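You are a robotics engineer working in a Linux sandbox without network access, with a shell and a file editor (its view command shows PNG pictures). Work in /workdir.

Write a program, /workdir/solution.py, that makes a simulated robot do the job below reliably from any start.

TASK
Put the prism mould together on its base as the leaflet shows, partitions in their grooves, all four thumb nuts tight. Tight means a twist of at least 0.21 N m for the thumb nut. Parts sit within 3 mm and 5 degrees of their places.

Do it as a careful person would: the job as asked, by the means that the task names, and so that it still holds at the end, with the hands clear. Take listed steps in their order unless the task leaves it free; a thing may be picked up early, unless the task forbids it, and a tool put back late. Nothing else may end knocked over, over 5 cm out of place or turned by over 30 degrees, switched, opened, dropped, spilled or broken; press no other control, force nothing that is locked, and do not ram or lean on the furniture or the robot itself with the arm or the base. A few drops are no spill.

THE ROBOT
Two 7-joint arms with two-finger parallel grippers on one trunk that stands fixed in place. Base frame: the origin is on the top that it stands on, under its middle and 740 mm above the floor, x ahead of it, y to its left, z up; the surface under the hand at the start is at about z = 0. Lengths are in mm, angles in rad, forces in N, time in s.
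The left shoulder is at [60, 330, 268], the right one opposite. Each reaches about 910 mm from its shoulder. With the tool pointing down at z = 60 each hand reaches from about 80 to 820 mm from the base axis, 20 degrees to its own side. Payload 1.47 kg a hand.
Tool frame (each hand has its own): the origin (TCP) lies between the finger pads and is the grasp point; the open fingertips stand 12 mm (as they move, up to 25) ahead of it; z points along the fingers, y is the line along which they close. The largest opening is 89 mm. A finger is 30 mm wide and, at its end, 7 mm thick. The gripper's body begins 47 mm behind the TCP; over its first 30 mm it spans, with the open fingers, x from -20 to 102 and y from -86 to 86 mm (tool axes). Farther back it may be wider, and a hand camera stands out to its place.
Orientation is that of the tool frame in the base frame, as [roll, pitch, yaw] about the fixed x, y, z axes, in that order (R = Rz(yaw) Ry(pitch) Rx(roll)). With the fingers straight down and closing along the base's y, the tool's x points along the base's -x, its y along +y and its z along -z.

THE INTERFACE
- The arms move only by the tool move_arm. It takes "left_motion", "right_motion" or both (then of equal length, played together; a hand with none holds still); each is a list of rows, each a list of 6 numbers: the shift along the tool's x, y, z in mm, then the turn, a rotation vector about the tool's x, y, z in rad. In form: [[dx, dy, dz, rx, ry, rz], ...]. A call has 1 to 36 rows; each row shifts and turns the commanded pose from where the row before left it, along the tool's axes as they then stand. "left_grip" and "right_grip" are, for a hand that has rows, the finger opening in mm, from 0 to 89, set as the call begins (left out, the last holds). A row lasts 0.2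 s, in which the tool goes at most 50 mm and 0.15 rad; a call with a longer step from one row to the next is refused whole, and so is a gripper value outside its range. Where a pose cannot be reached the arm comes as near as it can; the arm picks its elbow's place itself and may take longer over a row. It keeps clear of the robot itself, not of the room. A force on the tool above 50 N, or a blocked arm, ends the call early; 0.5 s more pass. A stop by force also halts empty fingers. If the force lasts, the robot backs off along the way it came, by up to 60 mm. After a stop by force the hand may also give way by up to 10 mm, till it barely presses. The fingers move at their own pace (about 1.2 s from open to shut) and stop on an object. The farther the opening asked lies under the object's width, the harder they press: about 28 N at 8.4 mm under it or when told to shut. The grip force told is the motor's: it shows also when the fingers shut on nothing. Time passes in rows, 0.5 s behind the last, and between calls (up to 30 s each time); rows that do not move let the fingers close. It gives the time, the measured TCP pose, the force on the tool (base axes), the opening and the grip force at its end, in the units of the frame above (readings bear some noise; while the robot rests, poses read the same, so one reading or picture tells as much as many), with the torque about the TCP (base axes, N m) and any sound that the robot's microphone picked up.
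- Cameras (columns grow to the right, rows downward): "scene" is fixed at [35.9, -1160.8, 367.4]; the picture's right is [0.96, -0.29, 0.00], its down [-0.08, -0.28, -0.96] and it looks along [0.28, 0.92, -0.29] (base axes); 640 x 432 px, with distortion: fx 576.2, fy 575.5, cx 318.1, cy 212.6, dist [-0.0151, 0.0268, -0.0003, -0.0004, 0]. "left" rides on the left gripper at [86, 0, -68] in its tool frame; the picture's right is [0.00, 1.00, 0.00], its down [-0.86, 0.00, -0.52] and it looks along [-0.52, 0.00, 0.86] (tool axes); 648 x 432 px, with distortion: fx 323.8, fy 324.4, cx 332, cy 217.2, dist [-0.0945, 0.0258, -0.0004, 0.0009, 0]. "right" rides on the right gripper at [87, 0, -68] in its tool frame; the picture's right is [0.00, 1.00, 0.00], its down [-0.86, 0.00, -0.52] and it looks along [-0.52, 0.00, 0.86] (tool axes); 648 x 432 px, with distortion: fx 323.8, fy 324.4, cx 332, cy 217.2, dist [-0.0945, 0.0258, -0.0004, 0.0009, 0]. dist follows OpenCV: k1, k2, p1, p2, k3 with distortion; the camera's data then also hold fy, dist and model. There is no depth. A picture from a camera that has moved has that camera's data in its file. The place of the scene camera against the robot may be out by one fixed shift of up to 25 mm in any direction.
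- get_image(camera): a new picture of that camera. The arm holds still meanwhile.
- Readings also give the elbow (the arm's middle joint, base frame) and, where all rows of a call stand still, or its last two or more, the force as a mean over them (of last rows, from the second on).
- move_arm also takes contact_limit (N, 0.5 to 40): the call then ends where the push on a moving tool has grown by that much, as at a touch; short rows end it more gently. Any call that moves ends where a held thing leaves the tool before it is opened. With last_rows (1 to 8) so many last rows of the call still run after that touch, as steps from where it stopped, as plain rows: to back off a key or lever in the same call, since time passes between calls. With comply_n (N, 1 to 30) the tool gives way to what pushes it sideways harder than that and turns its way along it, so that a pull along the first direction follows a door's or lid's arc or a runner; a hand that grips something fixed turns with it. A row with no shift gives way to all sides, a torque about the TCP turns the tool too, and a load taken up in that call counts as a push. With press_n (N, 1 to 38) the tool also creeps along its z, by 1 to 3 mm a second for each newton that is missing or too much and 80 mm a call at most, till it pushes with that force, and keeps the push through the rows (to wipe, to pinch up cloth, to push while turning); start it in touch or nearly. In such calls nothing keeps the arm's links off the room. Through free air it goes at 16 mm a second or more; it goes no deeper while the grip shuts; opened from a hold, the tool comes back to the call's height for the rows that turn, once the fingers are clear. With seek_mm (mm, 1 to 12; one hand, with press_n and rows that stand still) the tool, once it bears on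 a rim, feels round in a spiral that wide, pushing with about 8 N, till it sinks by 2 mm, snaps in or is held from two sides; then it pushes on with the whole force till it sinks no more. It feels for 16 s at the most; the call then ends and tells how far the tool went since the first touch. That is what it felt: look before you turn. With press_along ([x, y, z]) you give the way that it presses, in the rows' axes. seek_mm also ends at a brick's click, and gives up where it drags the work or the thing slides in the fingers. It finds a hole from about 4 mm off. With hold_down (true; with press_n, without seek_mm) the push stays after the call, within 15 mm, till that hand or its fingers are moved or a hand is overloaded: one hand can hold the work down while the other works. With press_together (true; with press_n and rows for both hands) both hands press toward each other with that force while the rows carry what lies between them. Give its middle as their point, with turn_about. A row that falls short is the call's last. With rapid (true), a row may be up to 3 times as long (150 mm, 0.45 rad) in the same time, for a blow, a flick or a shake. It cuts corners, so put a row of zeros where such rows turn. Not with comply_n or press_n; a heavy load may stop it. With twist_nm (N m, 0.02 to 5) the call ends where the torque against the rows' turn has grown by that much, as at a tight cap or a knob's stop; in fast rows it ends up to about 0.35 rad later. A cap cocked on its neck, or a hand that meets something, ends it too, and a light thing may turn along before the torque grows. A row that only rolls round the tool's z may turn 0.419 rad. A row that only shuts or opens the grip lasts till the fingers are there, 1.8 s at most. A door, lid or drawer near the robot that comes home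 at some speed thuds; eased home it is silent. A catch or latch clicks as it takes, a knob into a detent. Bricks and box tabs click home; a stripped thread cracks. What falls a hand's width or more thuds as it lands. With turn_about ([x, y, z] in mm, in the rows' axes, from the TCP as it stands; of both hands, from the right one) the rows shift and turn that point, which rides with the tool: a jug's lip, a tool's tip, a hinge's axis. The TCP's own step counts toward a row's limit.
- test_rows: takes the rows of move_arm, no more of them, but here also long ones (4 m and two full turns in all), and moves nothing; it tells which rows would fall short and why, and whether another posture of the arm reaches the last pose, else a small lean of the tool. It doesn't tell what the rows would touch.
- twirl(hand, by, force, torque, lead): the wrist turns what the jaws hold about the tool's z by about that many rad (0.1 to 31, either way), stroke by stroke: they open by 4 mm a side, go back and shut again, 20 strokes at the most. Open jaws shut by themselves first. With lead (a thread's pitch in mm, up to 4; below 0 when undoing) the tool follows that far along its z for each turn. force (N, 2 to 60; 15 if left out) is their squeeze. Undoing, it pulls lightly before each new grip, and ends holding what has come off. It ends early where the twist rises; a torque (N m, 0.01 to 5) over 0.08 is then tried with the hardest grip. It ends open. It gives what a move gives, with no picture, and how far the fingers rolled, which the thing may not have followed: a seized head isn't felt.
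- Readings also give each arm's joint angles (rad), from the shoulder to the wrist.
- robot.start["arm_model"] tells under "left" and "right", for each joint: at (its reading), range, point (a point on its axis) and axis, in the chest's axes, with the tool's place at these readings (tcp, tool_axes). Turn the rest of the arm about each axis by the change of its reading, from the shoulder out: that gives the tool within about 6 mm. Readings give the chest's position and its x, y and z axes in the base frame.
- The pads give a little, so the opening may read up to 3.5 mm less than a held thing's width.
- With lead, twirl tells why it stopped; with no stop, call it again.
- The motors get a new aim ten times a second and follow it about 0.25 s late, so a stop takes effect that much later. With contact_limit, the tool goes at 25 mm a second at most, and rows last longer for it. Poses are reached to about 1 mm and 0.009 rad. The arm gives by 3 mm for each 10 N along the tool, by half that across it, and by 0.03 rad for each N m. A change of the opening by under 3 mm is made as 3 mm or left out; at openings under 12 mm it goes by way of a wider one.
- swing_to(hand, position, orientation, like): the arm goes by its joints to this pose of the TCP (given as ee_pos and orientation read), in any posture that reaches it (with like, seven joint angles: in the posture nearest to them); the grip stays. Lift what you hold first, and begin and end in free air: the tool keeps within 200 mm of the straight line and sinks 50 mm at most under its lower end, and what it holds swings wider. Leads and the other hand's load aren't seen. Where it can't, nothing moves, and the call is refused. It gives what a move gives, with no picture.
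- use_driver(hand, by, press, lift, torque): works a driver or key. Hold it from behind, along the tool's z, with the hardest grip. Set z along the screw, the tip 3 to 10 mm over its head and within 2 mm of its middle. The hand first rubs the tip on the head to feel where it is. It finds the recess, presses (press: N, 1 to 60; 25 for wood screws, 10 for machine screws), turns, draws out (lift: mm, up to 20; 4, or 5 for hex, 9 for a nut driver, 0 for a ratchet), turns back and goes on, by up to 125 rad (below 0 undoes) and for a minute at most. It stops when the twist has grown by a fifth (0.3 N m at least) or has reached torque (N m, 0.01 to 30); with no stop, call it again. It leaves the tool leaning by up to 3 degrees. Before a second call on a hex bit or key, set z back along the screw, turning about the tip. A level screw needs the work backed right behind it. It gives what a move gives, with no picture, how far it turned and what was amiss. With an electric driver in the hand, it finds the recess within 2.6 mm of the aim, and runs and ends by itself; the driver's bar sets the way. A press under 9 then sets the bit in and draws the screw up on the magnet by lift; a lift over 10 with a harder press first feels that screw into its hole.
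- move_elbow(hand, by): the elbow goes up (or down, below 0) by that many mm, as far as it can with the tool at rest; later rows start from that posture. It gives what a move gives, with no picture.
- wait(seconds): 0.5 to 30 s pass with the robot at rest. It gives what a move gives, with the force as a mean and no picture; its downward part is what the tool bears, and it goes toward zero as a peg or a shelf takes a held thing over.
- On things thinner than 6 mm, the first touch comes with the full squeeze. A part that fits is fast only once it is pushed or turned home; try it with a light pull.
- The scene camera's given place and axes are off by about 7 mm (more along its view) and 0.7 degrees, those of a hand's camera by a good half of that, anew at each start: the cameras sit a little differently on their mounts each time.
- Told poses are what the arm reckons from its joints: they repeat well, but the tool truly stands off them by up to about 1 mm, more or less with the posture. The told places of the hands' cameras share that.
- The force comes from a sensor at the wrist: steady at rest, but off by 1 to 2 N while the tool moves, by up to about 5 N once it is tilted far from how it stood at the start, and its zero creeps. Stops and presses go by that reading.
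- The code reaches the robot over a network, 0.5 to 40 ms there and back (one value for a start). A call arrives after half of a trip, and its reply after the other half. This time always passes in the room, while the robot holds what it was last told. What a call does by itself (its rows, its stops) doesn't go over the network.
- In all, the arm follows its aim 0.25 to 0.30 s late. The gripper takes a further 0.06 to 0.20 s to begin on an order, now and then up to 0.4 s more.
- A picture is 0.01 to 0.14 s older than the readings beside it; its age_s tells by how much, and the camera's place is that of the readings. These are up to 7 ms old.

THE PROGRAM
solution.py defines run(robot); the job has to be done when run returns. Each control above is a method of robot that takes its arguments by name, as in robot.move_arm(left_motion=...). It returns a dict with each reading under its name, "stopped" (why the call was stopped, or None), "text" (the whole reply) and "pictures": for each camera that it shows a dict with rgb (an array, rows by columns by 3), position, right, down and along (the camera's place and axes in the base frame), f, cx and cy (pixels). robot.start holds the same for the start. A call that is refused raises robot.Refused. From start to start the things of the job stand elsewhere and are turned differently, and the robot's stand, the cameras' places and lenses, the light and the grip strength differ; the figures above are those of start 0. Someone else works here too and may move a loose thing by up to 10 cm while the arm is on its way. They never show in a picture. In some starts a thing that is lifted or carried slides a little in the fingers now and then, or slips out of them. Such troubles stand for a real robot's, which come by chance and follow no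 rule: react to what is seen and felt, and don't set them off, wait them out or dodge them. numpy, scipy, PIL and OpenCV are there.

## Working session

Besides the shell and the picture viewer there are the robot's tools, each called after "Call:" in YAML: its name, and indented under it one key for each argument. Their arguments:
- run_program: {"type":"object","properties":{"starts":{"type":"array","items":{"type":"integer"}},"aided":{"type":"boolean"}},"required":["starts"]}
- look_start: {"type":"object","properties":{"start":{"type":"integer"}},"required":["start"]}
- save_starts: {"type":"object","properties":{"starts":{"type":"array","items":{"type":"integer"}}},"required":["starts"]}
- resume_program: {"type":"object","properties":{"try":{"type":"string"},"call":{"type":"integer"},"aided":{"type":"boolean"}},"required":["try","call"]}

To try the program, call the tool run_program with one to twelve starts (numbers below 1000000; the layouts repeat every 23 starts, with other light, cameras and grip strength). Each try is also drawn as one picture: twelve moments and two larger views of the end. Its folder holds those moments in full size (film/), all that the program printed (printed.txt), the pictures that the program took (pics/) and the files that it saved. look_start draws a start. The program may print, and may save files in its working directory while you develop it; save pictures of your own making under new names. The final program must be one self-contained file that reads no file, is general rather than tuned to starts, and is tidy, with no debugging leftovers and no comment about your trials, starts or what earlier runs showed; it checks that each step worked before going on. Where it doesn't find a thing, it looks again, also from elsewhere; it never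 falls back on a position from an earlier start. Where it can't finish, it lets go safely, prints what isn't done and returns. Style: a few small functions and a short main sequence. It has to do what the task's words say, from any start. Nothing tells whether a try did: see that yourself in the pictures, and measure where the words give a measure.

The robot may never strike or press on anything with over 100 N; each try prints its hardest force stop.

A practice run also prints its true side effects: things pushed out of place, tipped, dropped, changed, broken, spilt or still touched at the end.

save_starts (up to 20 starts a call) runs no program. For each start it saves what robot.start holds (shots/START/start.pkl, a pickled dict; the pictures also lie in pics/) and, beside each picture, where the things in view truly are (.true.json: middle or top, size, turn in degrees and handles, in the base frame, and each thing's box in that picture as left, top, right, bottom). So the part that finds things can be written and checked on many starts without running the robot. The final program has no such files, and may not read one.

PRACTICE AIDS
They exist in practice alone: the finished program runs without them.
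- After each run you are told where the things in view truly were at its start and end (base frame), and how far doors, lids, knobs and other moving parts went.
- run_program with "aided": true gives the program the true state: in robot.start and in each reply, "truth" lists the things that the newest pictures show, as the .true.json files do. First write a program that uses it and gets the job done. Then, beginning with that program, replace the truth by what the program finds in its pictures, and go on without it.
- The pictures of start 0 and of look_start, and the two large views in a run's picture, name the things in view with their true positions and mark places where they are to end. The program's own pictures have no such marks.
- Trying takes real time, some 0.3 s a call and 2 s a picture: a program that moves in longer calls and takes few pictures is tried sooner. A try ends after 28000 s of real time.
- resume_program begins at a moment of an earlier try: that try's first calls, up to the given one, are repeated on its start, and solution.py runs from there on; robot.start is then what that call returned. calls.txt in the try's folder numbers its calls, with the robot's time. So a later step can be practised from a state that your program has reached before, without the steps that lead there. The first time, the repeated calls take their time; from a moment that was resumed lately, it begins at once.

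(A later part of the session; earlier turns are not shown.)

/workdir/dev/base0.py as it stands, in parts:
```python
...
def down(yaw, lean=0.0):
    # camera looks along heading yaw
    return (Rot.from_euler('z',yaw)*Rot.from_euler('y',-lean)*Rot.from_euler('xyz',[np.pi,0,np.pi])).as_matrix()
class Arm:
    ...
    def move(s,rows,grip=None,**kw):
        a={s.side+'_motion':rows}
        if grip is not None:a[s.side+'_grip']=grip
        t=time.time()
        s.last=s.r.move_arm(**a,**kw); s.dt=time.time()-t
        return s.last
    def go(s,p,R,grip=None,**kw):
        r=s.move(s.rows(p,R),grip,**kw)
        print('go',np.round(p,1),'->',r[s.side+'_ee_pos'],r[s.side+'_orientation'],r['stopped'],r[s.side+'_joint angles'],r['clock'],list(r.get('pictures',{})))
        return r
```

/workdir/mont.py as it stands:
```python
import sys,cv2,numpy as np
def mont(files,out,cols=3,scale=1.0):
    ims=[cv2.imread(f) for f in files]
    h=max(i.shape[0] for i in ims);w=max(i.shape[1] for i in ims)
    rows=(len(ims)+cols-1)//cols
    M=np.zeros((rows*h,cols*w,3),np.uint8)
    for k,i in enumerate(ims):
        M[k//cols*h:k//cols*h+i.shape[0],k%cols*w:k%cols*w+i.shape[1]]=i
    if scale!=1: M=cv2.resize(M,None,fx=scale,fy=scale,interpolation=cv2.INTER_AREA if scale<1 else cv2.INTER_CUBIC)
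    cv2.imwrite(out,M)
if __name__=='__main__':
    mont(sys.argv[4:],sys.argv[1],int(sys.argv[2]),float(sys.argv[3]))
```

Call:
run_program:
  starts: [0]
  aided: true

```text
start 0: the program ran to its end; ended at 25 s after 26 calls; force stops 0; side effects: none; picture: runs/004_start0/film.png
truly, at the start (base frame, mm): grooved end plate middle [171.0, -157.0, 20.0], turned -88.0 degrees; grooved end plate middle [244.0, -36.0, 20.0], turned 82.0 degrees; mould partition middle [380.0, 31.0, 20.0], turned -94.0 degrees; mould partition middle [425.0, -41.0, 20.0], turned -85.0 degrees; mould partition middle [373.0, -86.0, 20.0], turned -96.0 degrees; mould partition middle [383.0, -137.0, 20.0], turned -95.0 degrees; filling hopper middle [338.0, -582.0, 13.0], turned -88.0 degrees; spacer sleeve middle [469.0, -567.0, 13.0], turned -101.0 degrees; spacer sleeve middle [550.0, -549.0, 13.0], turned -77.0 degrees; spacer sleeve middle [499.0, -618.0, 13.0], turned -89.0 degrees; spacer sleeve middle [511.0, -559.0, 13.0], turned -96.0 degrees; thumb nut middle [86.0, -440.0, 8.0], turned -81.0 degrees; thumb nut middle [178.0, -566.0, 8.0], turned -58.0 degrees; thumb nut middle [182.0, -489.0, 8.0], turned -69.0 degrees; thumb nut middle [85.0, -597.0, 8.0], turned -112.0 degrees; leaflet middle [579.0, -300.0, 133.0], turned -90.0 degrees
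truly, at the end (base frame, mm): grooved end plate middle [171.0, -157.0, 20.0], turned -88.0 degrees; grooved end plate middle [244.0, -36.0, 20.0], turned 82.0 degrees; mould partition middle [380.0, 31.0, 20.0], turned -94.0 degrees; mould partition middle [425.0, -41.0, 20.0], turned -85.0 degrees; mould partition middle [373.0, -86.0, 20.0], turned -96.0 degrees; mould partition middle [383.0, -137.0, 20.0], turned -95.0 degrees; filling hopper middle [338.0, -582.0, 13.0], turned -88.0 degrees; spacer sleeve middle [469.0, -567.0, 13.0], turned -101.0 degrees; spacer sleeve middle [550.0, -549.0, 13.0], turned -77.0 degrees; spacer sleeve middle [499.0, -618.0, 13.0], turned -89.0 degrees; spacer sleeve middle [511.0, -559.0, 13.0], turned -96.0 degrees; thumb nut middle [86.0, -440.0, 8.0], turned -81.0 degrees; thumb nut middle [178.0, -566.0, 8.0], turned -58.0 degrees; thumb nut middle [182.0, -489.0, 8.0], turned -69.0 degrees; thumb nut middle [85.0, -597.0, 8.0], turned -112.0 degrees; mould base middle [310.0, -320.0, 51.0], turned -90.0 degrees
 480 -580   80] -> [480.4, -579.8, 80.8] [3.141, -0.206, 3.141] None [-2.786, -0.62, 2.178, 1.939, 0.45, 1.058, 2.316] 22.7 []
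go [ 200 -560   80] -> [200.1, -559.5, 77.0] [3.133, -0.19, 2.142] None [-2.051, -0.497, 1.084, 2.738, 0.546, 0.937, 2.688] 25.0 []
[{'name': 'grooved end plate', 'centre': [171.0, -157.0, 20.0], 'size': [210.0, 18.0, 40.0], 'yaw': -88.0, 'tilt': 0, 'foot_top_z': [0.0, 40.0]}, {'name': 'grooved end plate', 'centre': [244.0, -36.0, 20.0], 'size': [210.0, 18.0, 40.0], 'yaw': 82.0, 'tilt': 0, 'foot_top_z': [0.0, 40.0]}, {'name': 'mould partition', 'centre': [380.0, 31.0, 20.0], 'size': [10.0, 166.0, 40.0], 'yaw': -94.0, 'tilt': 0, 'foot_top_z': [0.0, 40.0]}, {'name': 'mould partition', 'centre': [425.0, -41.0, 20.0], 'size': [10.0, 166.0, 40.0], 'yaw': -85.0, 'tilt': 0, 'foot_top_z': [0.0, 40.0]}, {'name': 'mould partition', 'centre': [373.0, -86.0, 20.0], 'size': [10.0, 166.0, 40.0], 'yaw': -96.0, 'tilt': 0, 'foot_top_z': [0.0, 40.0]}, {'name': 'mould partition', 'centre': [383.0, -137.0, 20.0], 'size': [10.0, 166.0, 40.0], 'yaw': -95.0, 'tilt': 0, 'foot_top_z': [0.0, 40.0]}, {'name': 'filling hopper', 'centre': [338.0, -582.0, 13.0], 'size': [214.0, 194.0, 25.0], 'yaw': -88.0, 'tilt': 0, 'foot_top_z': [0.0, 25.0]}, {'name': 'spacer sleeve', 'centre': [469.0, -567.0, 13.0], 'size': [18.0, 18.0, 26.0], 'yaw': -101.0, 'tilt': 0, 'foot_top_z': [0.0, 26.0]}, {'name': 'spacer sleeve', 'centre': [550.0, -549.0, 13.0], 'size': [18.0, 18.0, 26.0], 'yaw': -77.0, 'tilt': 0, 'foot_top_z': [0.0, 26.0]}, {'name': 'spacer sleeve', 'centre': [499.0, -618.0, 13.0], 'size': [18.0, 18.0, 26.0], 'yaw': -89.0, 'tilt': 0, 'foot_top_z': [0.0, 26.0]}, {'name': 'spacer sleeve', 'centre': [511.0, -559.0, 13.0], 'size': [18.0, 18.0, 26.0], 'yaw': -96.0, 'tilt': 0, 'foot_top_z': [0.0, 26.0]}, {'name': 'thumb nut', 'centre': [86.0, -440.0, 8.0], 'size': [28.0, 28.0, 16.0], 'yaw': -81.0, 'tilt': 0, 'foot_top_z':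 [0.0, 16.0]}, {'name': 'thumb nut', 'centre': [178.0, -566.0, 8.0], 'size': [28.0, 28.0, 16.0], 'yaw': -58.0, 'tilt': 0, 'foot_top_z': [0.0, 16.0]}, {'name': 'thumb nut', 'centre': [182.0, -489.0, 8.0], 'size': [28.0, 28.0, 16.0], 'yaw': -69.0, 'tilt': 0, 'foot_top_z': [0.0, 16.0]}, {'name': 'thumb nut', 'centre': [85.0, -597.0, 8.0], 'size': [28.0, 28.0, 16.0], 'yaw': -112.0, 'tilt': 0, 'foot_top_z': [0.0, 16.0]}, {'name': 'mould base', 'centre': [310.0, -320.0, 51.0], 'size': [236.0, 212.0, 102.0], 'yaw': -90.0, 'tilt': 0, 'foot_top_z': [0.0, 102.0]}]
```

```bash
cd /workdir; ls -R runs/004_start0 | head -80; cut -c1-400 runs/004_start0/printed.txt | head -80; cat runs/004_start0/calls.txt | head -8 | cut -c1-200
```

```text
runs/004_start0:
S.pkl
calls.txt
film
film.png
pics
printed.txt
solution.py

runs/004_start0/film:
00_0s.png
01_0s.png
02_5s.png
03_5s.png
04_12s.png
05_12s.png
06_17s.png
07_17s.png
08_23s.png
09_23s.png
10_25s.png
11_25s.png

runs/004_start0/pics:
000_left.json
000_left.png
000_right.json
000_right.png
000_scene.json
000_scene.png
004_right.json
004_right.png
006_right.json
006_right.png
008_right.json
008_right.png
010_right.json
010_right.png
013_right.json
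013_right.png
015_right.json
015_right.png
017_right.json
017_right.png
019_right.json
019_right.png
022_right.json
022_right.png
025_right.json
025_right.png
028_right.json
028_right.png
030_right.json
030_right.png
/workdir/runs/004_start0 True
['Refused', 'start']
[{'name': 'grooved end plate', 'centre': [171.0, -157.0, 20.0], 'size': [210.0, 18.0, 40.0], 'yaw': -88.0, 'tilt': 0, 'foot_top_z': [0.0, 40.0]}, {'name': 'grooved end plate', 'centre': [244.0, -36.0, 20.0], 'size': [210.0, 18.0, 40.0], 'yaw': 82.0, 'tilt': 0, 'foot_top_z': [0.0, 40.0]}, {'name': 'mould partition', 'centre': [380.0, 31.0, 20.0], 'size': [10.0, 166.0, 40.0], 'yaw': -94.0, 'tilt': 0
go [ 330 -600  330] -> [329.0, -600.6, 330.0] [-3.142, -0.002, 3.14] None [-1.285, -0.365, 0.41, 2.079, 0.143, 1.401, 2.22] 2.7 []
clock: 2.7
left_ee_pos: [462.6, -16.4, 343.2]
left_orientation: [3.142, 0.0, 3.142]
left_wrist_force: [-0.1, -0.1, -0.1]
left_moment: [0.01, -0.01, 0.0]
left_gripper_width: 89.0
left_grip_force: 0.1
left_joint angles: [0.454, 0.197, 0.297, 1.477, -0.058, 1.477, -2.391]
left_elbow: [149.1, 270.2, 545.9]
right_ee_pos: [329.0, -600.6, 330.0]
right_orientation: [-3.142, -0.002, 3.14]
right_wrist_force: [0.1, 0.2, -0.4]
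right_moment: [-0.04, 0.01, 0.0]
right_gripper_width: 89.0
right_grip_force: 0.0
right_joint angles: [-1.285, -0.365, 0.41, 2.079, 0.143, 1.401, 2.22]
right_elbow: [63.1, -267.1, 558.8]
right joints allow a turn about the tool's z of: [0.873, -5.585]
chest position: [0.1, 0.0, 268.1]
chest axes: [[1.0, 0.0, 0.0], [0.0, 1.0, 0.0], [0.0, 0.0, 1.0]]
dict_keys(['stopped', 'text', 'clock', 'left_ee_pos', 'left_orientation', 'left_wrist_force', 'left_moment', 'left_gripper_width', 'left_grip_force', 'left_joint angles', 'left_elbow', 'right_ee_pos', 'right_orientation', 'right_wrist_force', 'right_moment', 'right_gripper_width', 'right_grip_force', 'right_joint angles', 'right_elbow', "right joints allow a turn about the tool's z of", 'chest pos
go [ 400 -380  330] -> [400.9, -379.7, 329.9] [-3.138, 0.199, -3.135] None [-1.025, -0.799, 0.585, 2.328, 0.522, 1.363, 2.51] 5.2 []
taken
dict_keys(['stopped', 'text', 'taken', 'truth', 'pictures'])
go [ 440 -220  290] -> [440.6, -220.1, 290.0] [-3.138, 0.25, 3.138] None [-0.927, -0.913, 0.911, 2.323, 0.752, 1.269, 2.822] 6.6 []
go [ 440 -380  230] -> [440.4, -380.6, 229.6] [3.138, 0.256, 3.14] None [-1.091, -0.712, 0.822, 2.519, 0.716, 1.007, 2.445] 8.1 []
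go [ 420 -200  180] -> [419.0, -198.9, 180.7] [3.14, 0.248, 3.138] None [-0.813, -0.909, 1.114, 2.571, 0.929, 1.0, 2.834] 9.6 []
go [ 330 -350  230] -> [331.4, -350.1, 230.0] [-3.142, -0.398, -3.135] None [-1.147, -0.599, 0.923, 2.325, 0.309, 1.602, 2.674] 11.9 []
go [ 300 -300  170] -> [299.7, -299.1, 169.4] [-3.138, -0.203, 3.138] None [-0.869, -0.897, 0.866, 2.662, 0.581, 1.424, 2.679] 12.8 []
go [ 230 -100  160] -> [230.3, -101.6, 160.9] [-3.14, -0.197, 3.141] None [-0.599, -1.299, 1.098, 2.546, 1.014, 1.791, 3.063] 14.4 []
go [ 230 -100  100] -> [229.6, -99.9, 99.9] [3.133, -0.204, -2.339] None [-0.511, -1.178, 1.321, 2.58, 1.021, 1.524, 2.402] 16.1 []
go [400 -50 160] -> [320.1, -73.2, 132.5] [3.138, -0.201, -2.763] None [-0.904, -1.068, 1.379, 2.295, 0.988, 1.559, 2.716] 17.4 []
go [ 340 -350  250] -> [338.3, -351.0, 249.5] [3.14, -0.195, 3.138] None [-1.246, -0.906, 0.869, 2.384, 0.527, 1.625, 2.459] 19.4 []
go [ 340 -580  150] -> [341.0, -579.9, 149.6] [3.14, -0.304, -3.138] None [-2.145, -0.257, 1.47, 2.281, 0.066, 1.124, 2.395] 21.4 []
go [ 480 -580   80] -> [480.4, -579.8, 80.8] [3.141, -0.206, 3.141] None [-2.786, -0.62, 2.178, 1.939, 0.45, 1.058, 2.316] 22.7 []
go [ 200 -560   80] -> [200.1, -559.5, 77.0] [3.133, -0.19, 2.142] None [-2.051, -0.497, 1.084, 2.738, 0.546, 0.937, 2.688] 25.0 []
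[{'name': 'grooved end plate', 'centre': [171.0, -157.0, 20.0], 'size': [210.0, 18.0, 40.0], 'yaw': -88.0, 'tilt': 0, 'foot_top_z': [0.0, 40.0]}, {'name': 'grooved end plate', 'centre': [244.0, -36.0, 20.0], 'size': [210.0, 18.0, 40.0], 'yaw': 82.0, 'tilt': 0, 'foot_top_z': [0.0, 40.0]}, {'name': 'mould partition', 'centre': [380.0, 31.0, 20.0], 'size': [10.0, 166.0, 40.0], 'yaw': -94.0, 'tilt': 0
1 2.7 s move_arm
2 5.2 s move_arm
3 5.2 s get_image
4 6.6 s move_arm
5 6.6 s get_image
6 8.1 s move_arm
7 8.1 s get_image
8 9.6 s move_arm
```

```bash
cd /workdir; P=runs/004_start0/pics; python3 mont.py v/a.png 2 1.4 $P/00{4,6,8}_right.png $P/010_right.png;  python3 mont.py v/b.png 3 1 $P/0{13,15,17,19,22,25,28,30}_right.png
```

```text
(no output)
```

View /workdir/v/a.png

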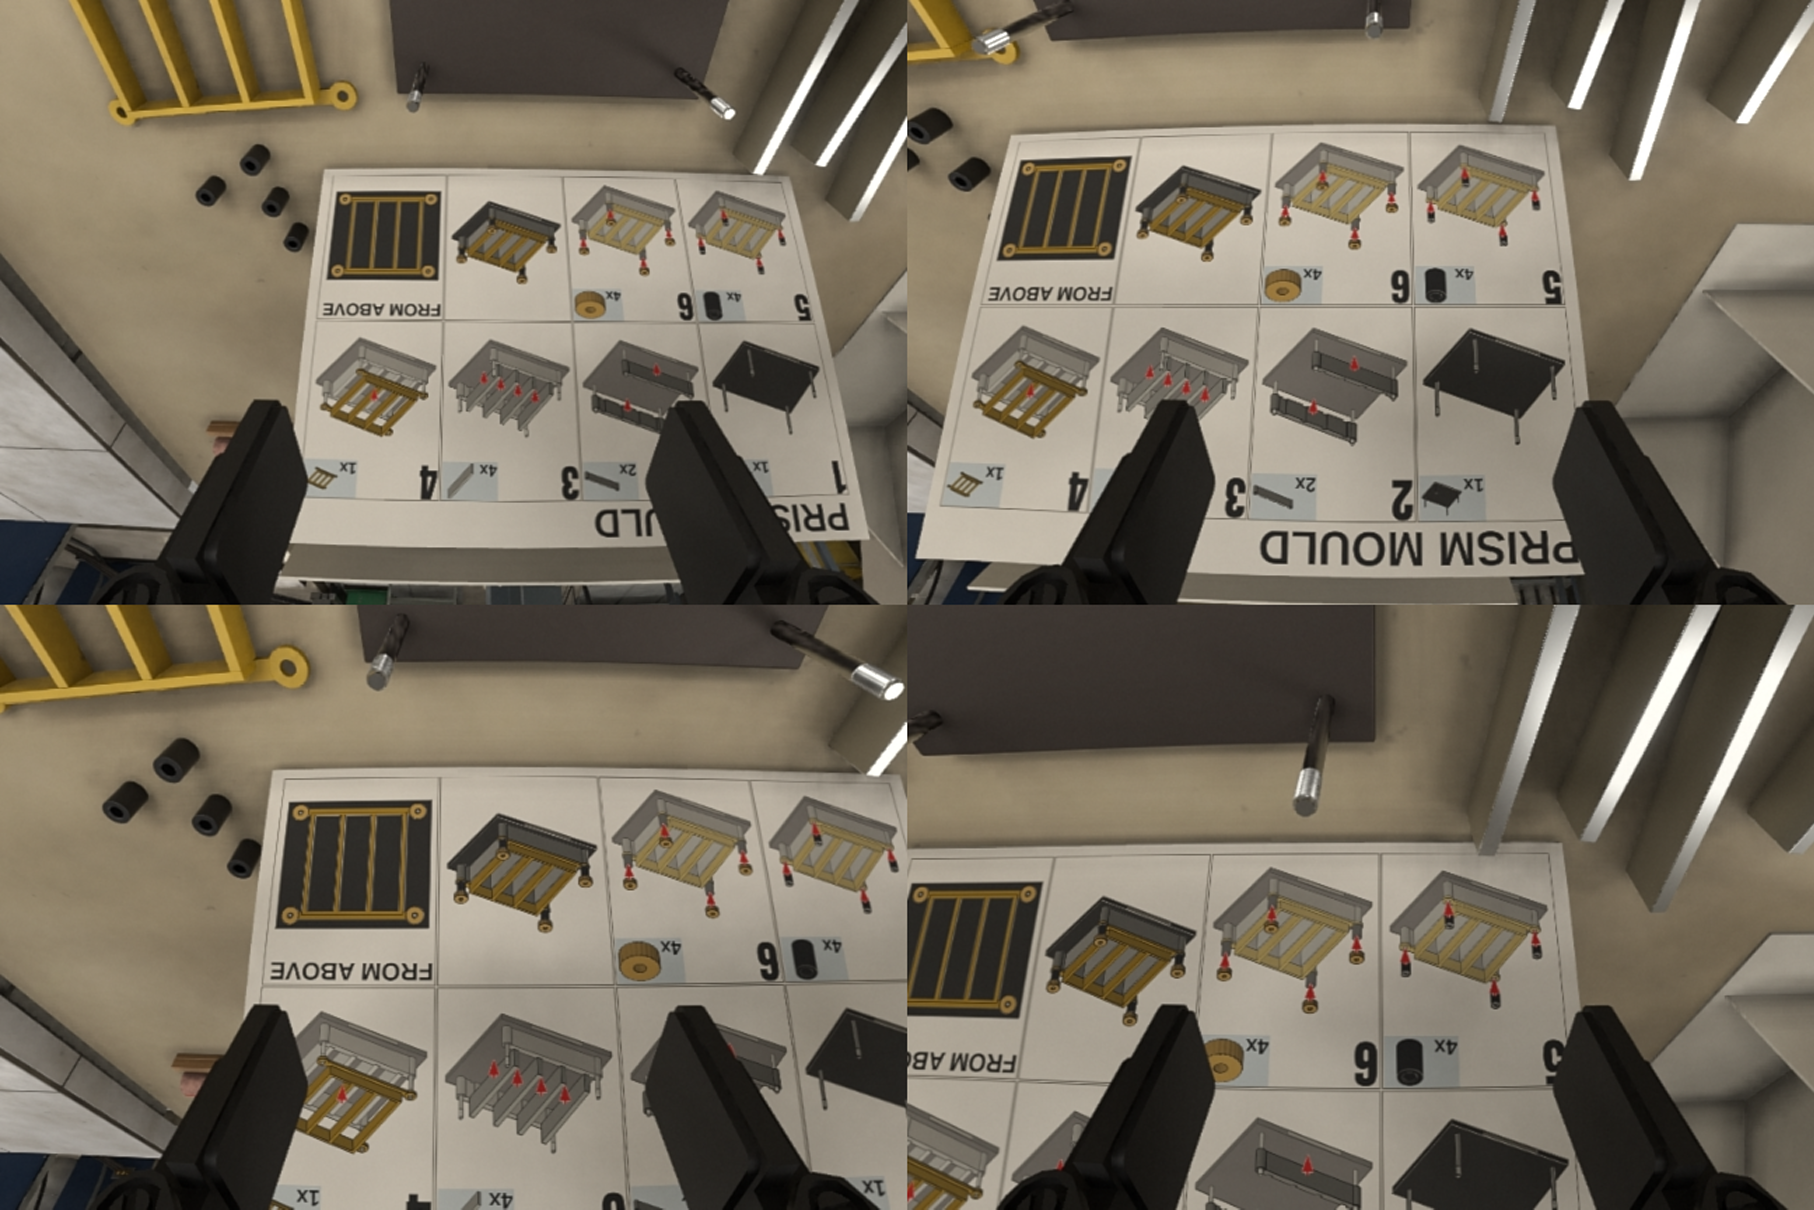

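View /workdir/v/b.png

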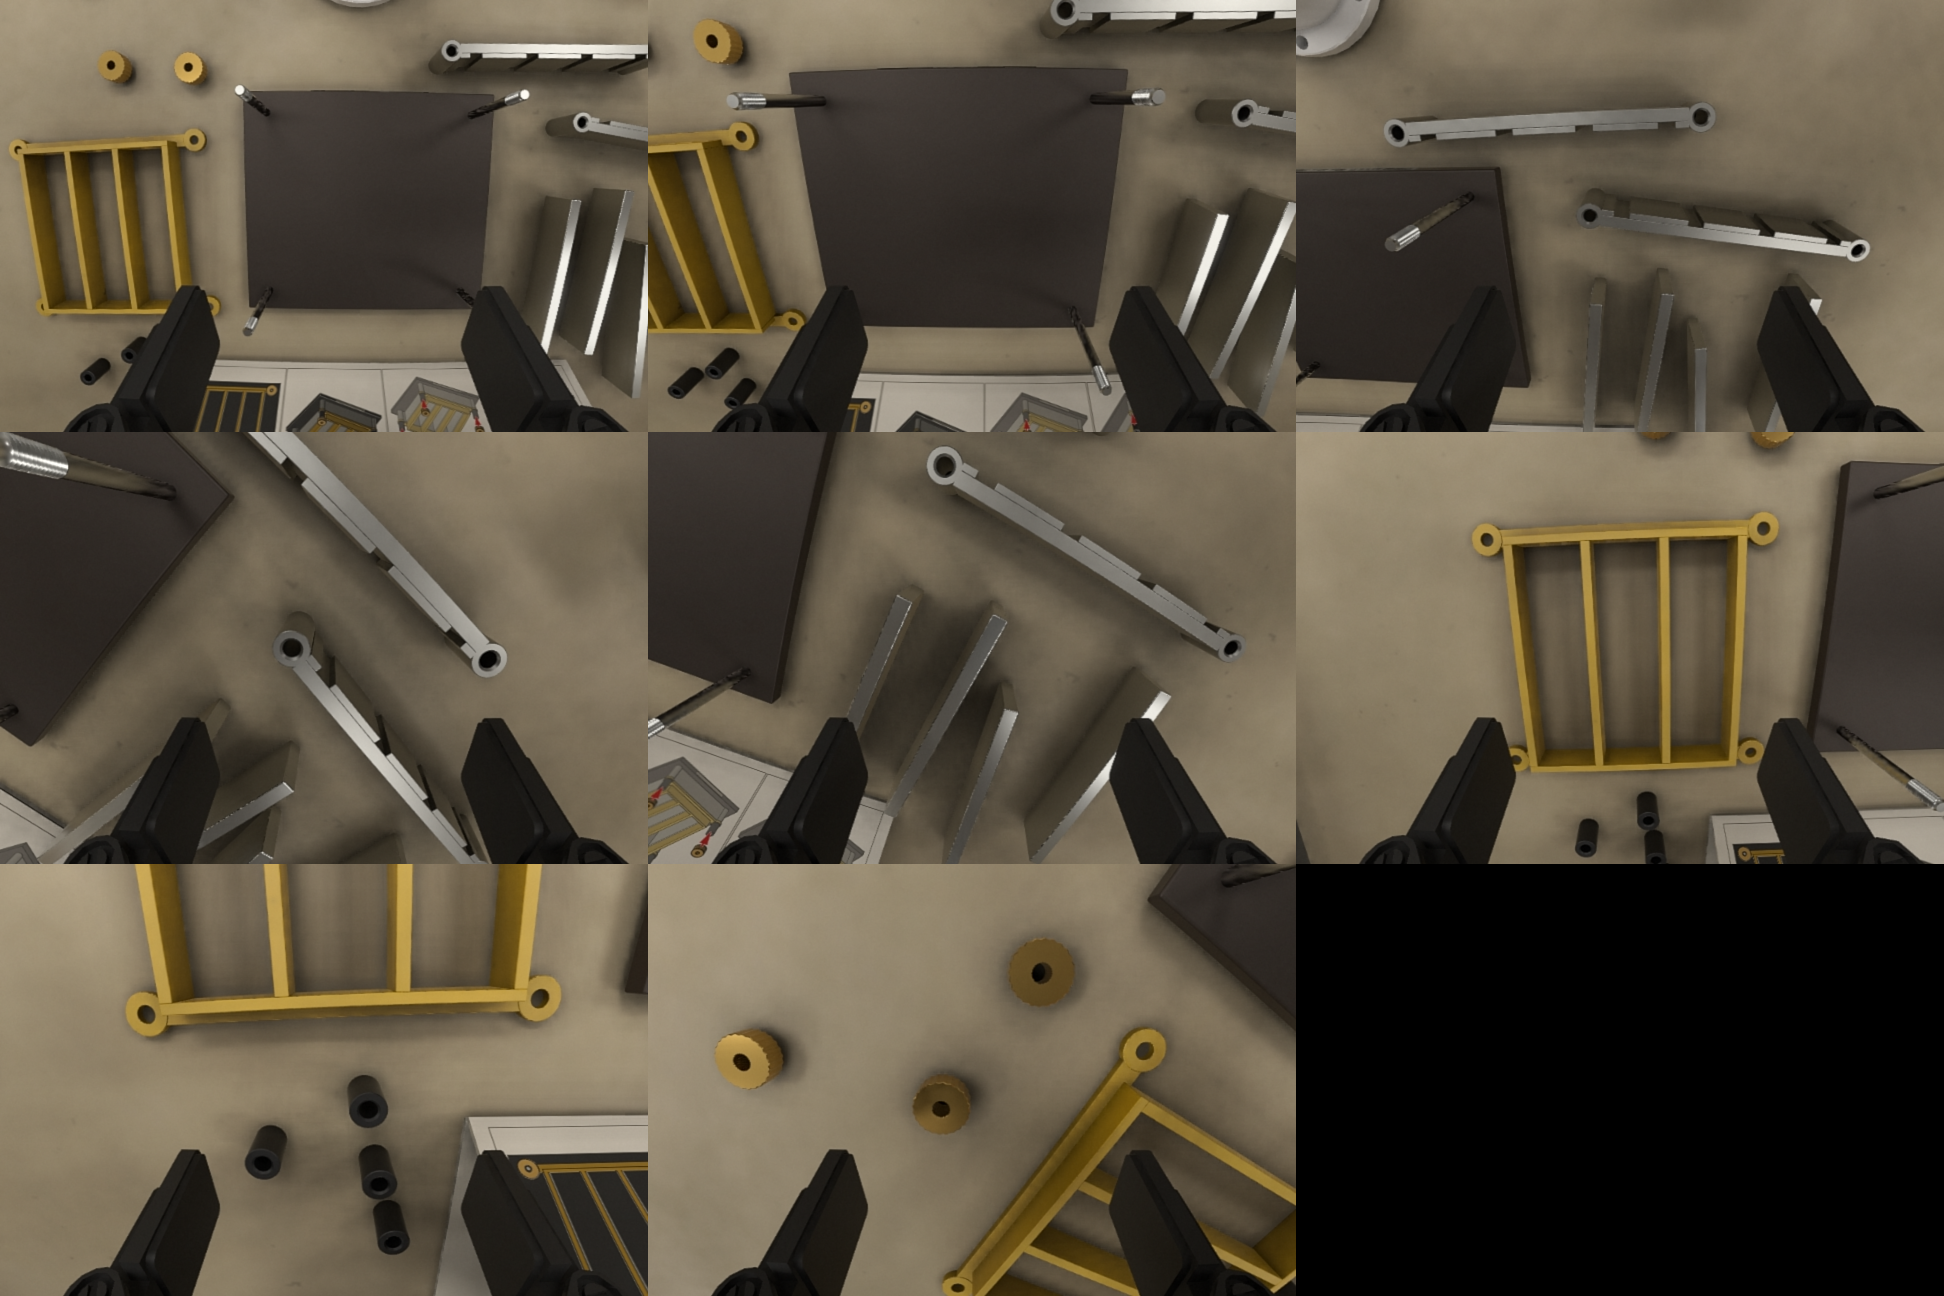

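```bash
cd /workdir; cat > crop.py <<'E'
import sys,cv2,numpy as np
def crops(items,out,cols=2,size=(900,600)):
    ims=[]
    for f,(x0,y0,x1,y1) in items:
        im=cv2.imread(f) if isinstance(f,str) else f
        c=im[y0:y1,x0:x1]; s=min(size[0]/c.shape[1],size[1]/c.shape[0])
        c=cv2.resize(c,None,fx=s,fy=s,interpolation=cv2.INTER_CUBIC)
        o=np.zeros((size[1],size[0],3),np.uint8); o[:c.shape[0],:c.shape[1]]=c[:size[1],:size[0]]; ims.append(o)
    while len(ims)%cols: ims.append(ims[0]*0)
    cv2.imwrite(out,np.vstack([np.hstack(ims[i:i+cols]) for i in range(0,len(ims),cols)]))
E
python3 -c "
from crop import *
P='runs/004_start0/pics/'
crops([(P+'019_right.png',(250,160,430,280)),(P+'019_right.png',(380,140,530,240)),(P+'022_right.png',(260,0,440,120)),(P+'028_right.png',(430,80,610,200)),(P+'019_right.png',(0,0,180,120)),(P+'008_right.png',(170,120,470,320))],'v/a.png',size=(780,520))"
```

```text
(no output)
```

View /workdir/v/a.png

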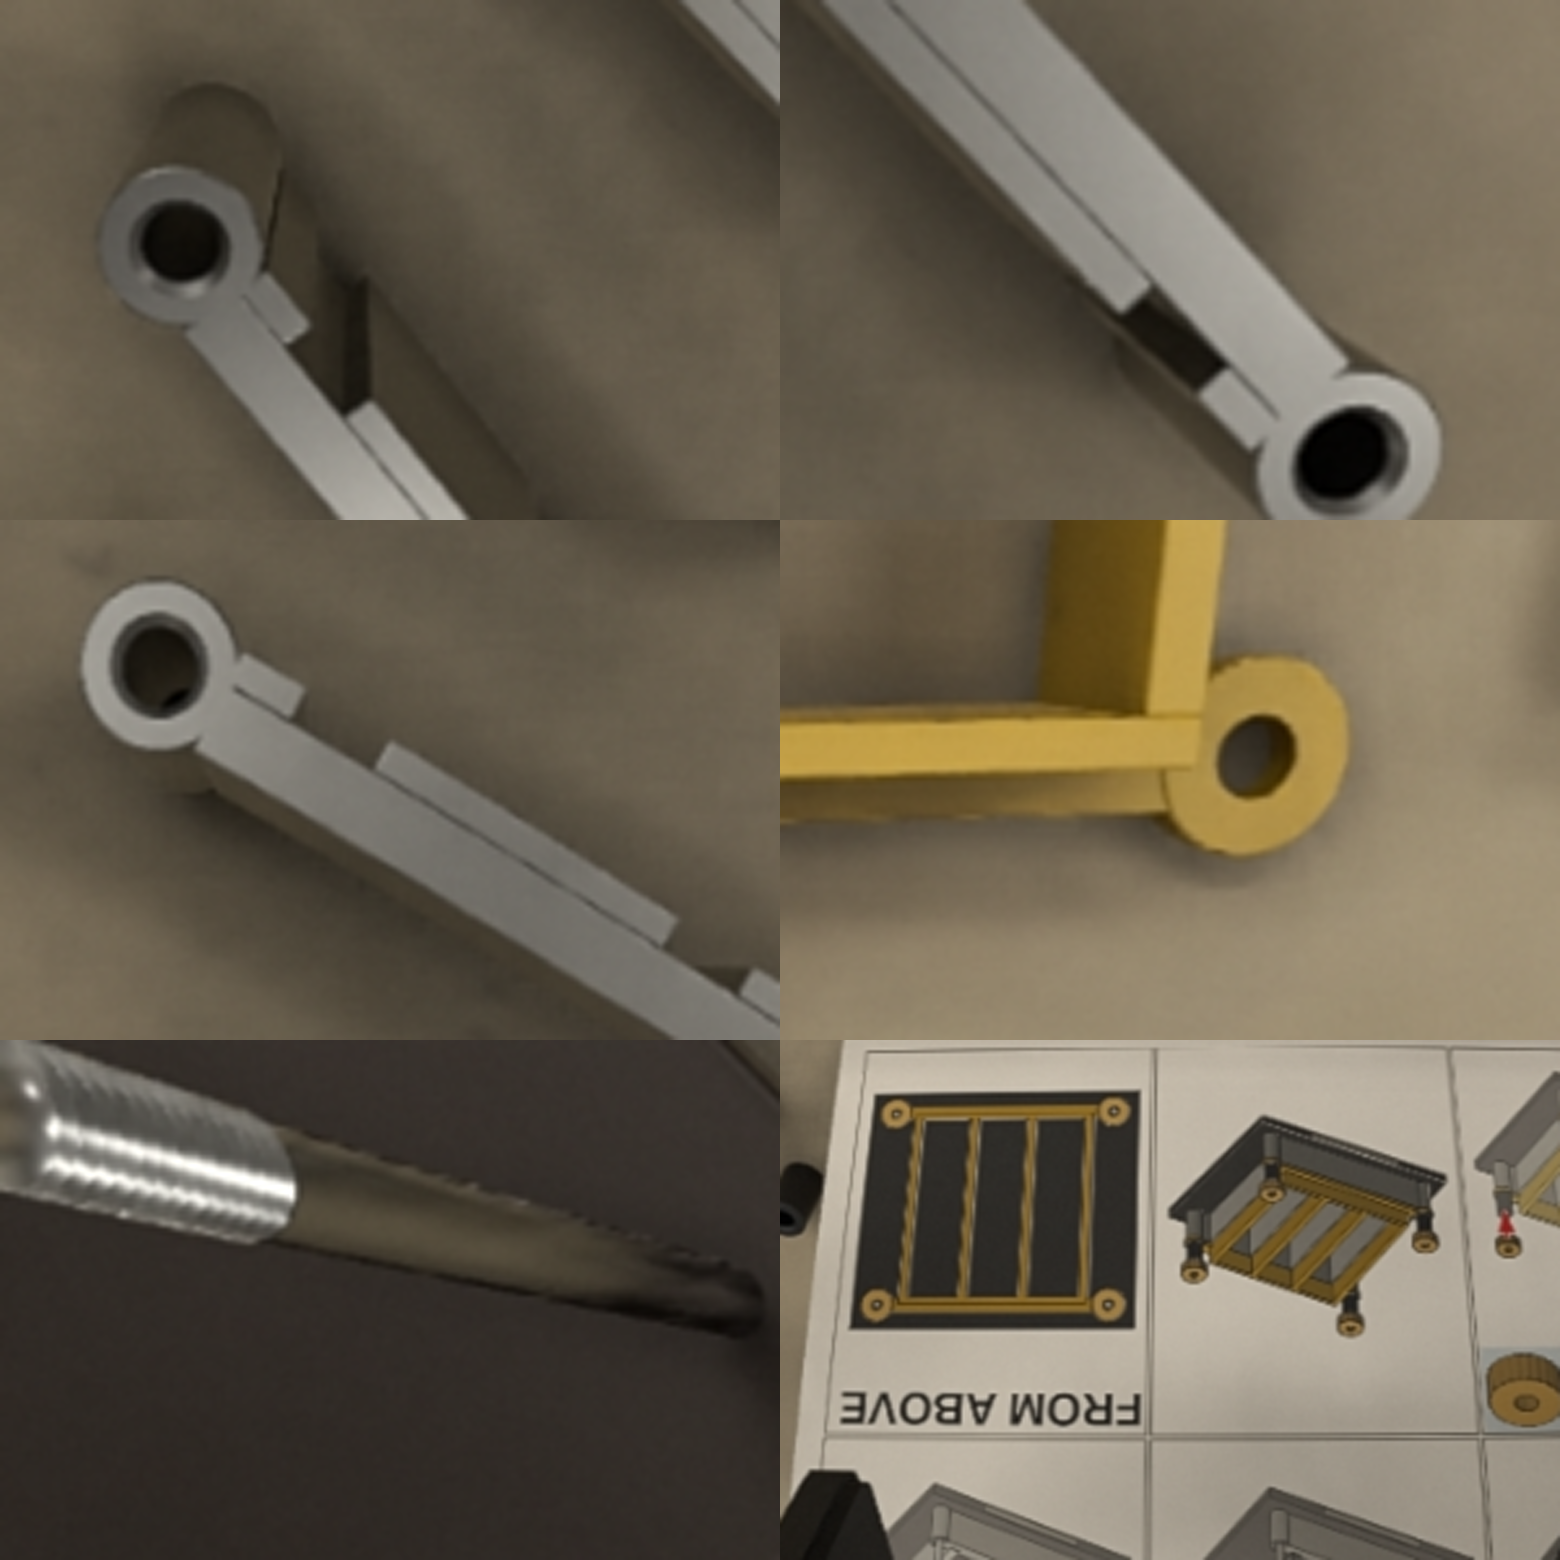

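```bash
cd /workdir; cat dev/base0.py - > solution.py <<'E'
def run(robot):
    a=Arm(robot,'right'); l=Arm(robot,'left'); S=[]
    def shot(c='right',tag=''):
        r=robot.get_image(camera=c); S.append(dict(tag=tag,pic=r['pictures'][c],read={k:v for k,v in a.last.items() if k not in('truth','pictures')})); return r
    l.go([350,250,350],down(0))
    a.go([330,-500,300],down(0))
    r=robot.test_rows(right_motion=[[0,0,200,0,0,0],[-500,0,0,0,0,0],[600,0,0,0,0,0]]); print(r)
    r=robot.test_rows(right_motion=[[250,70,280,0,0,0]]); print(r)
    r=robot.test_rows(right_motion=[[0,0,50,0,0,0]]); print(r)
    for i in range(4):
        r=a.move([[0,0,0,0,0,0]]); print('zero',r['right_ee_pos'],r['right_orientation'],r['clock'],a.dt)
    for i in range(6):
        r=a.move([[0.3,0,0,0,0,0.002]]); print('small',r['right_ee_pos'],r['right_orientation'],r['clock'],a.dt)
    for i in range(6):
        a.go([300,-400,250],down(0.3))
    for g in (89,70,50,30,20,10,0):
        r=a.move([[0,0,0,0,0,0]],grip=g); print('grip',g,r['right_gripper_width'],r['right_grip_force'],r['clock']); shot(tag=f'grip{g}')
    a.move([[0,0,0,0,0,0]],grip=89)
    # look at the right gripper with the left camera
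    a.go([330,-150,300],down(0))
    l.go([330,130,200],down(-np.pi/2,0.95)); shot('left','side')
    a.go([330,-150,300],down(np.pi/2)); shot('left','front89')
    for g in (50,28,12): a.move([[0,0,0,0,0,0]],grip=g); shot('left',f'front{g}')
    a.go([330,-150,300],down(0)); shot('left','side12')
    l.go([350,250,350],down(0))
    a.move([[0,0,0,0,0,0]],grip=89)
    for yaw,lean,p in [(0,-0.4,[330,-320,260]),(0.9,-0.3,[330,-300,240]),(-0.9,-0.3,[330,-350,240]),(-1.6,-0.1,[310,-340,230]),(0,0.1,[280,-320,190]),(1.5,-0.1,[310,-300,230]),(0,-0.7,[380,-320,200])]:
        a.go(p,down(yaw,lean)); shot(tag='base')
    for yaw,lean,p in [(0,-0.5,[270,-40,120]),(0.3,-0.3,[270,30,75]),(0.3,-0.3,[260,-100,75]),(1.3,-0.3,[250,10,90]),(0,-0.4,[400,-50,150]),(0,-0.4,[350,-50,100])]:
        a.go(p,down(yaw,lean)); shot(tag='plate')
    a.go([330,-320,250],down(0))
    for yaw,lean,p in [(0,-0.5,[360,-580,170]),(-0.7,-0.3,[350,-600,130]),(-1.5,-0.3,[340,-620,130]),(0,-0.3,[290,-510,100]),(0,-0.3,[290,-660,70]),(0,-0.4,[520,-600,60]),(-0.8,-0.2,[520,-620,60]),(-0.8,-0.4,[200,-570,120]),(-0.8,-0.3,[200,-570,50])]:
        a.go(p,down(yaw,lean)); shot(tag='hop')
    pickle.dump(S,open('S.pkl','wb'))
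E
```

```text
(no output)
```

Call:
run_program:
  starts: [0]

```text
start 0: the program ran to its end; ended at 93 s after 96 calls; force stops 0; side effects: none; picture: runs/005_start0/film.png
truly, at the start (base frame, mm): grooved end plate middle [171.0, -157.0, 20.0], turned -88.0 degrees; grooved end plate middle [244.0, -36.0, 20.0], turned 82.0 degrees; mould partition middle [380.0, 31.0, 20.0], turned -94.0 degrees; mould partition middle [425.0, -41.0, 20.0], turned -85.0 degrees; mould partition middle [373.0, -86.0, 20.0], turned -96.0 degrees; mould partition middle [383.0, -137.0, 20.0], turned -95.0 degrees; filling hopper middle [338.0, -582.0, 13.0], turned -88.0 degrees; spacer sleeve middle [469.0, -567.0, 13.0], turned -101.0 degrees; spacer sleeve middle [550.0, -549.0, 13.0], turned -77.0 degrees; spacer sleeve middle [499.0, -618.0, 13.0], turned -89.0 degrees; spacer sleeve middle [511.0, -559.0, 13.0], turned -96.0 degrees; thumb nut middle [86.0, -440.0, 8.0], turned -81.0 degrees; thumb nut middle [178.0, -566.0, 8.0], turned -58.0 degrees; thumb nut middle [182.0, -489.0, 8.0], turned -69.0 degrees; thumb nut middle [85.0, -597.0, 8.0], turned -112.0 degrees; leaflet middle [579.0, -300.0, 133.0], turned -90.0 degrees
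truly, at the end (base frame, mm): grooved end plate middle [171.0, -157.0, 20.0], turned -88.0 degrees; grooved end plate middle [244.0, -36.0, 20.0], turned 82.0 degrees; mould partition middle [380.0, 31.0, 20.0], turned -94.0 degrees; mould partition middle [425.0, -41.0, 20.0], turned -85.0 degrees; mould partition middle [373.0, -86.0, 20.0], turned -96.0 degrees; mould partition middle [383.0, -137.0, 20.0], turned -95.0 degrees; filling hopper middle [338.0, -582.0, 13.0], turned -88.0 degrees; spacer sleeve middle [469.0, -567.0, 13.0], turned -101.0 degrees; spacer sleeve middle [550.0, -549.0, 13.0], turned -77.0 degrees; spacer sleeve middle [499.0, -618.0, 13.0], turned -89.0 degrees; spacer sleeve middle [511.0, -559.0, 13.0], turned -96.0 degrees; thumb nut middle [86.0, -440.0, 8.0], turned -81.0 degrees; thumb nut middle [178.0, -566.0, 8.0], turned -58.0 degrees; thumb nut middle [182.0, -489.0, 8.0], turned -69.0 degrees; thumb nut middle [85.0, -597.0, 8.0], turned -112.0 degrees; tie bolt middle [360.0, 343.0, 98.0], turned -90.0 degrees
3.063] 55.1 []
go [ 280 -320  190] -> [292.0, -328.6, 206.5] [3.1, 0.014, 2.517] None [-1.712, -1.918, 0.74, 2.656, 1.0, 2.26, 2.501] 57.3 []
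go [ 310 -300  230] -> [292.1, -328.6, 206.6] [3.102, 0.014, 2.515] None [-1.712, -1.92, 0.738, 2.656, 1.0, 2.26, 2.503] 58.0 []
go [ 380 -320  200] -> [380.8, -320.2, 200.2] [3.14, -0.698, -3.136] None [-1.969, -1.449, 1.281, 1.888, 0.752, 2.253, 2.098] 60.0 []
go [270 -40 120] -> [274.1, -49.0, 122.8] [3.14, -0.508, 3.14] None [-1.065, -1.105, 1.461, 2.19, 1.079, 1.894, 3.042] 63.3 []
go [270  30  75] -> [270.0, 30.5, 74.2] [-3.138, -0.3, -2.84] None [-0.941, -1.087, 1.635, 2.103, 1.133, 1.58, 3.018] 64.4 []
go [ 260 -100   75] -> [260.2, -99.2, 74.8] [-3.14, -0.298, -2.843] None [-0.789, -1.072, 1.464, 2.482, 1.059, 1.52, 2.773] 66.3 []
go [250  10  90] -> [250.1, 9.6, 90.7] [3.136, -0.304, -1.842] None [-0.737, -0.929, 1.651, 2.171, 0.806, 1.363, 2.285] 68.4 []
go [400 -50 150] -> [399.1, -50.5, 149.9] [3.138, -0.398, -3.138] None [-1.426, -0.972, 1.607, 1.866, 0.969, 1.773, 3.058] 71.8 []
go [350 -50 100] -> [349.8, -50.3, 100.2] [3.138, -0.4, 3.138] None [-1.257, -1.009, 1.616, 2.077, 1.049, 1.674, 3.044] 72.8 []
go [ 330 -320  250] -> [331.0, -319.3, 250.0] [-3.14, 0.002, 3.141] None [-1.031, -1.082, 0.738, 2.538, 0.635, 1.552, 2.503] 75.5 []
go [ 360 -580  170] -> [360.2, -579.8, 169.8] [3.135, -0.503, -3.135] None [-2.539, -0.396, 1.881, 2.037, 0.063, 1.381, 2.403] 77.5 []
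go [ 350 -600  130] -> [348.8, -600.6, 130.4] [-3.14, -0.292, 2.436] None [-2.599, -0.48, 1.749, 2.154, 0.438, 1.244, 2.733] 79.4 []
go [ 340 -620  130] -> [341.3, -619.9, 130.4] [-3.14, -0.3, 1.644] None [-2.698, -0.897, 1.546, 2.115, 0.935, 1.557, 3.061] 81.1 []
go [ 290 -510  100] -> [289.8, -509.6, 100.2] [3.14, -0.3, -3.14] None [-1.93, -0.853, 1.363, 2.576, 0.677, 1.183, 1.979] 84.0 []
go [ 290 -660   70] -> [289.7, -660.7, 69.7] [3.135, -0.302, -3.14] None [-2.686, -0.792, 1.768, 2.265, 0.642, 1.023, 1.784] 85.3 []
go [ 520 -600   60] -> [520.5, -599.4, 59.4] [-3.135, -0.4, 3.14] None [-2.848, -1.075, 2.03, 1.496, 0.668, 1.443, 2.248] 87.2 []
go [ 520 -620   60] -> [518.7, -620.9, 60.1] [-3.14, -0.196, 2.342] None [-2.873, -1.04, 1.953, 1.634, 0.955, 1.393, 2.803] 89.7 []
go [ 200 -570  120] -> [200.1, -569.3, 120.3] [3.14, -0.401, 2.341] None [-2.426, -0.834, 1.351, 2.477, 0.614, 1.398, 2.344] 92.1 []
go [ 200 -570   50] -> [200.0, -569.4, 50.4] [-3.14, -0.305, 2.342] None [-2.478, -0.819, 1.543, 2.601, 0.82, 1.141, 2.285] 93.0 []
```

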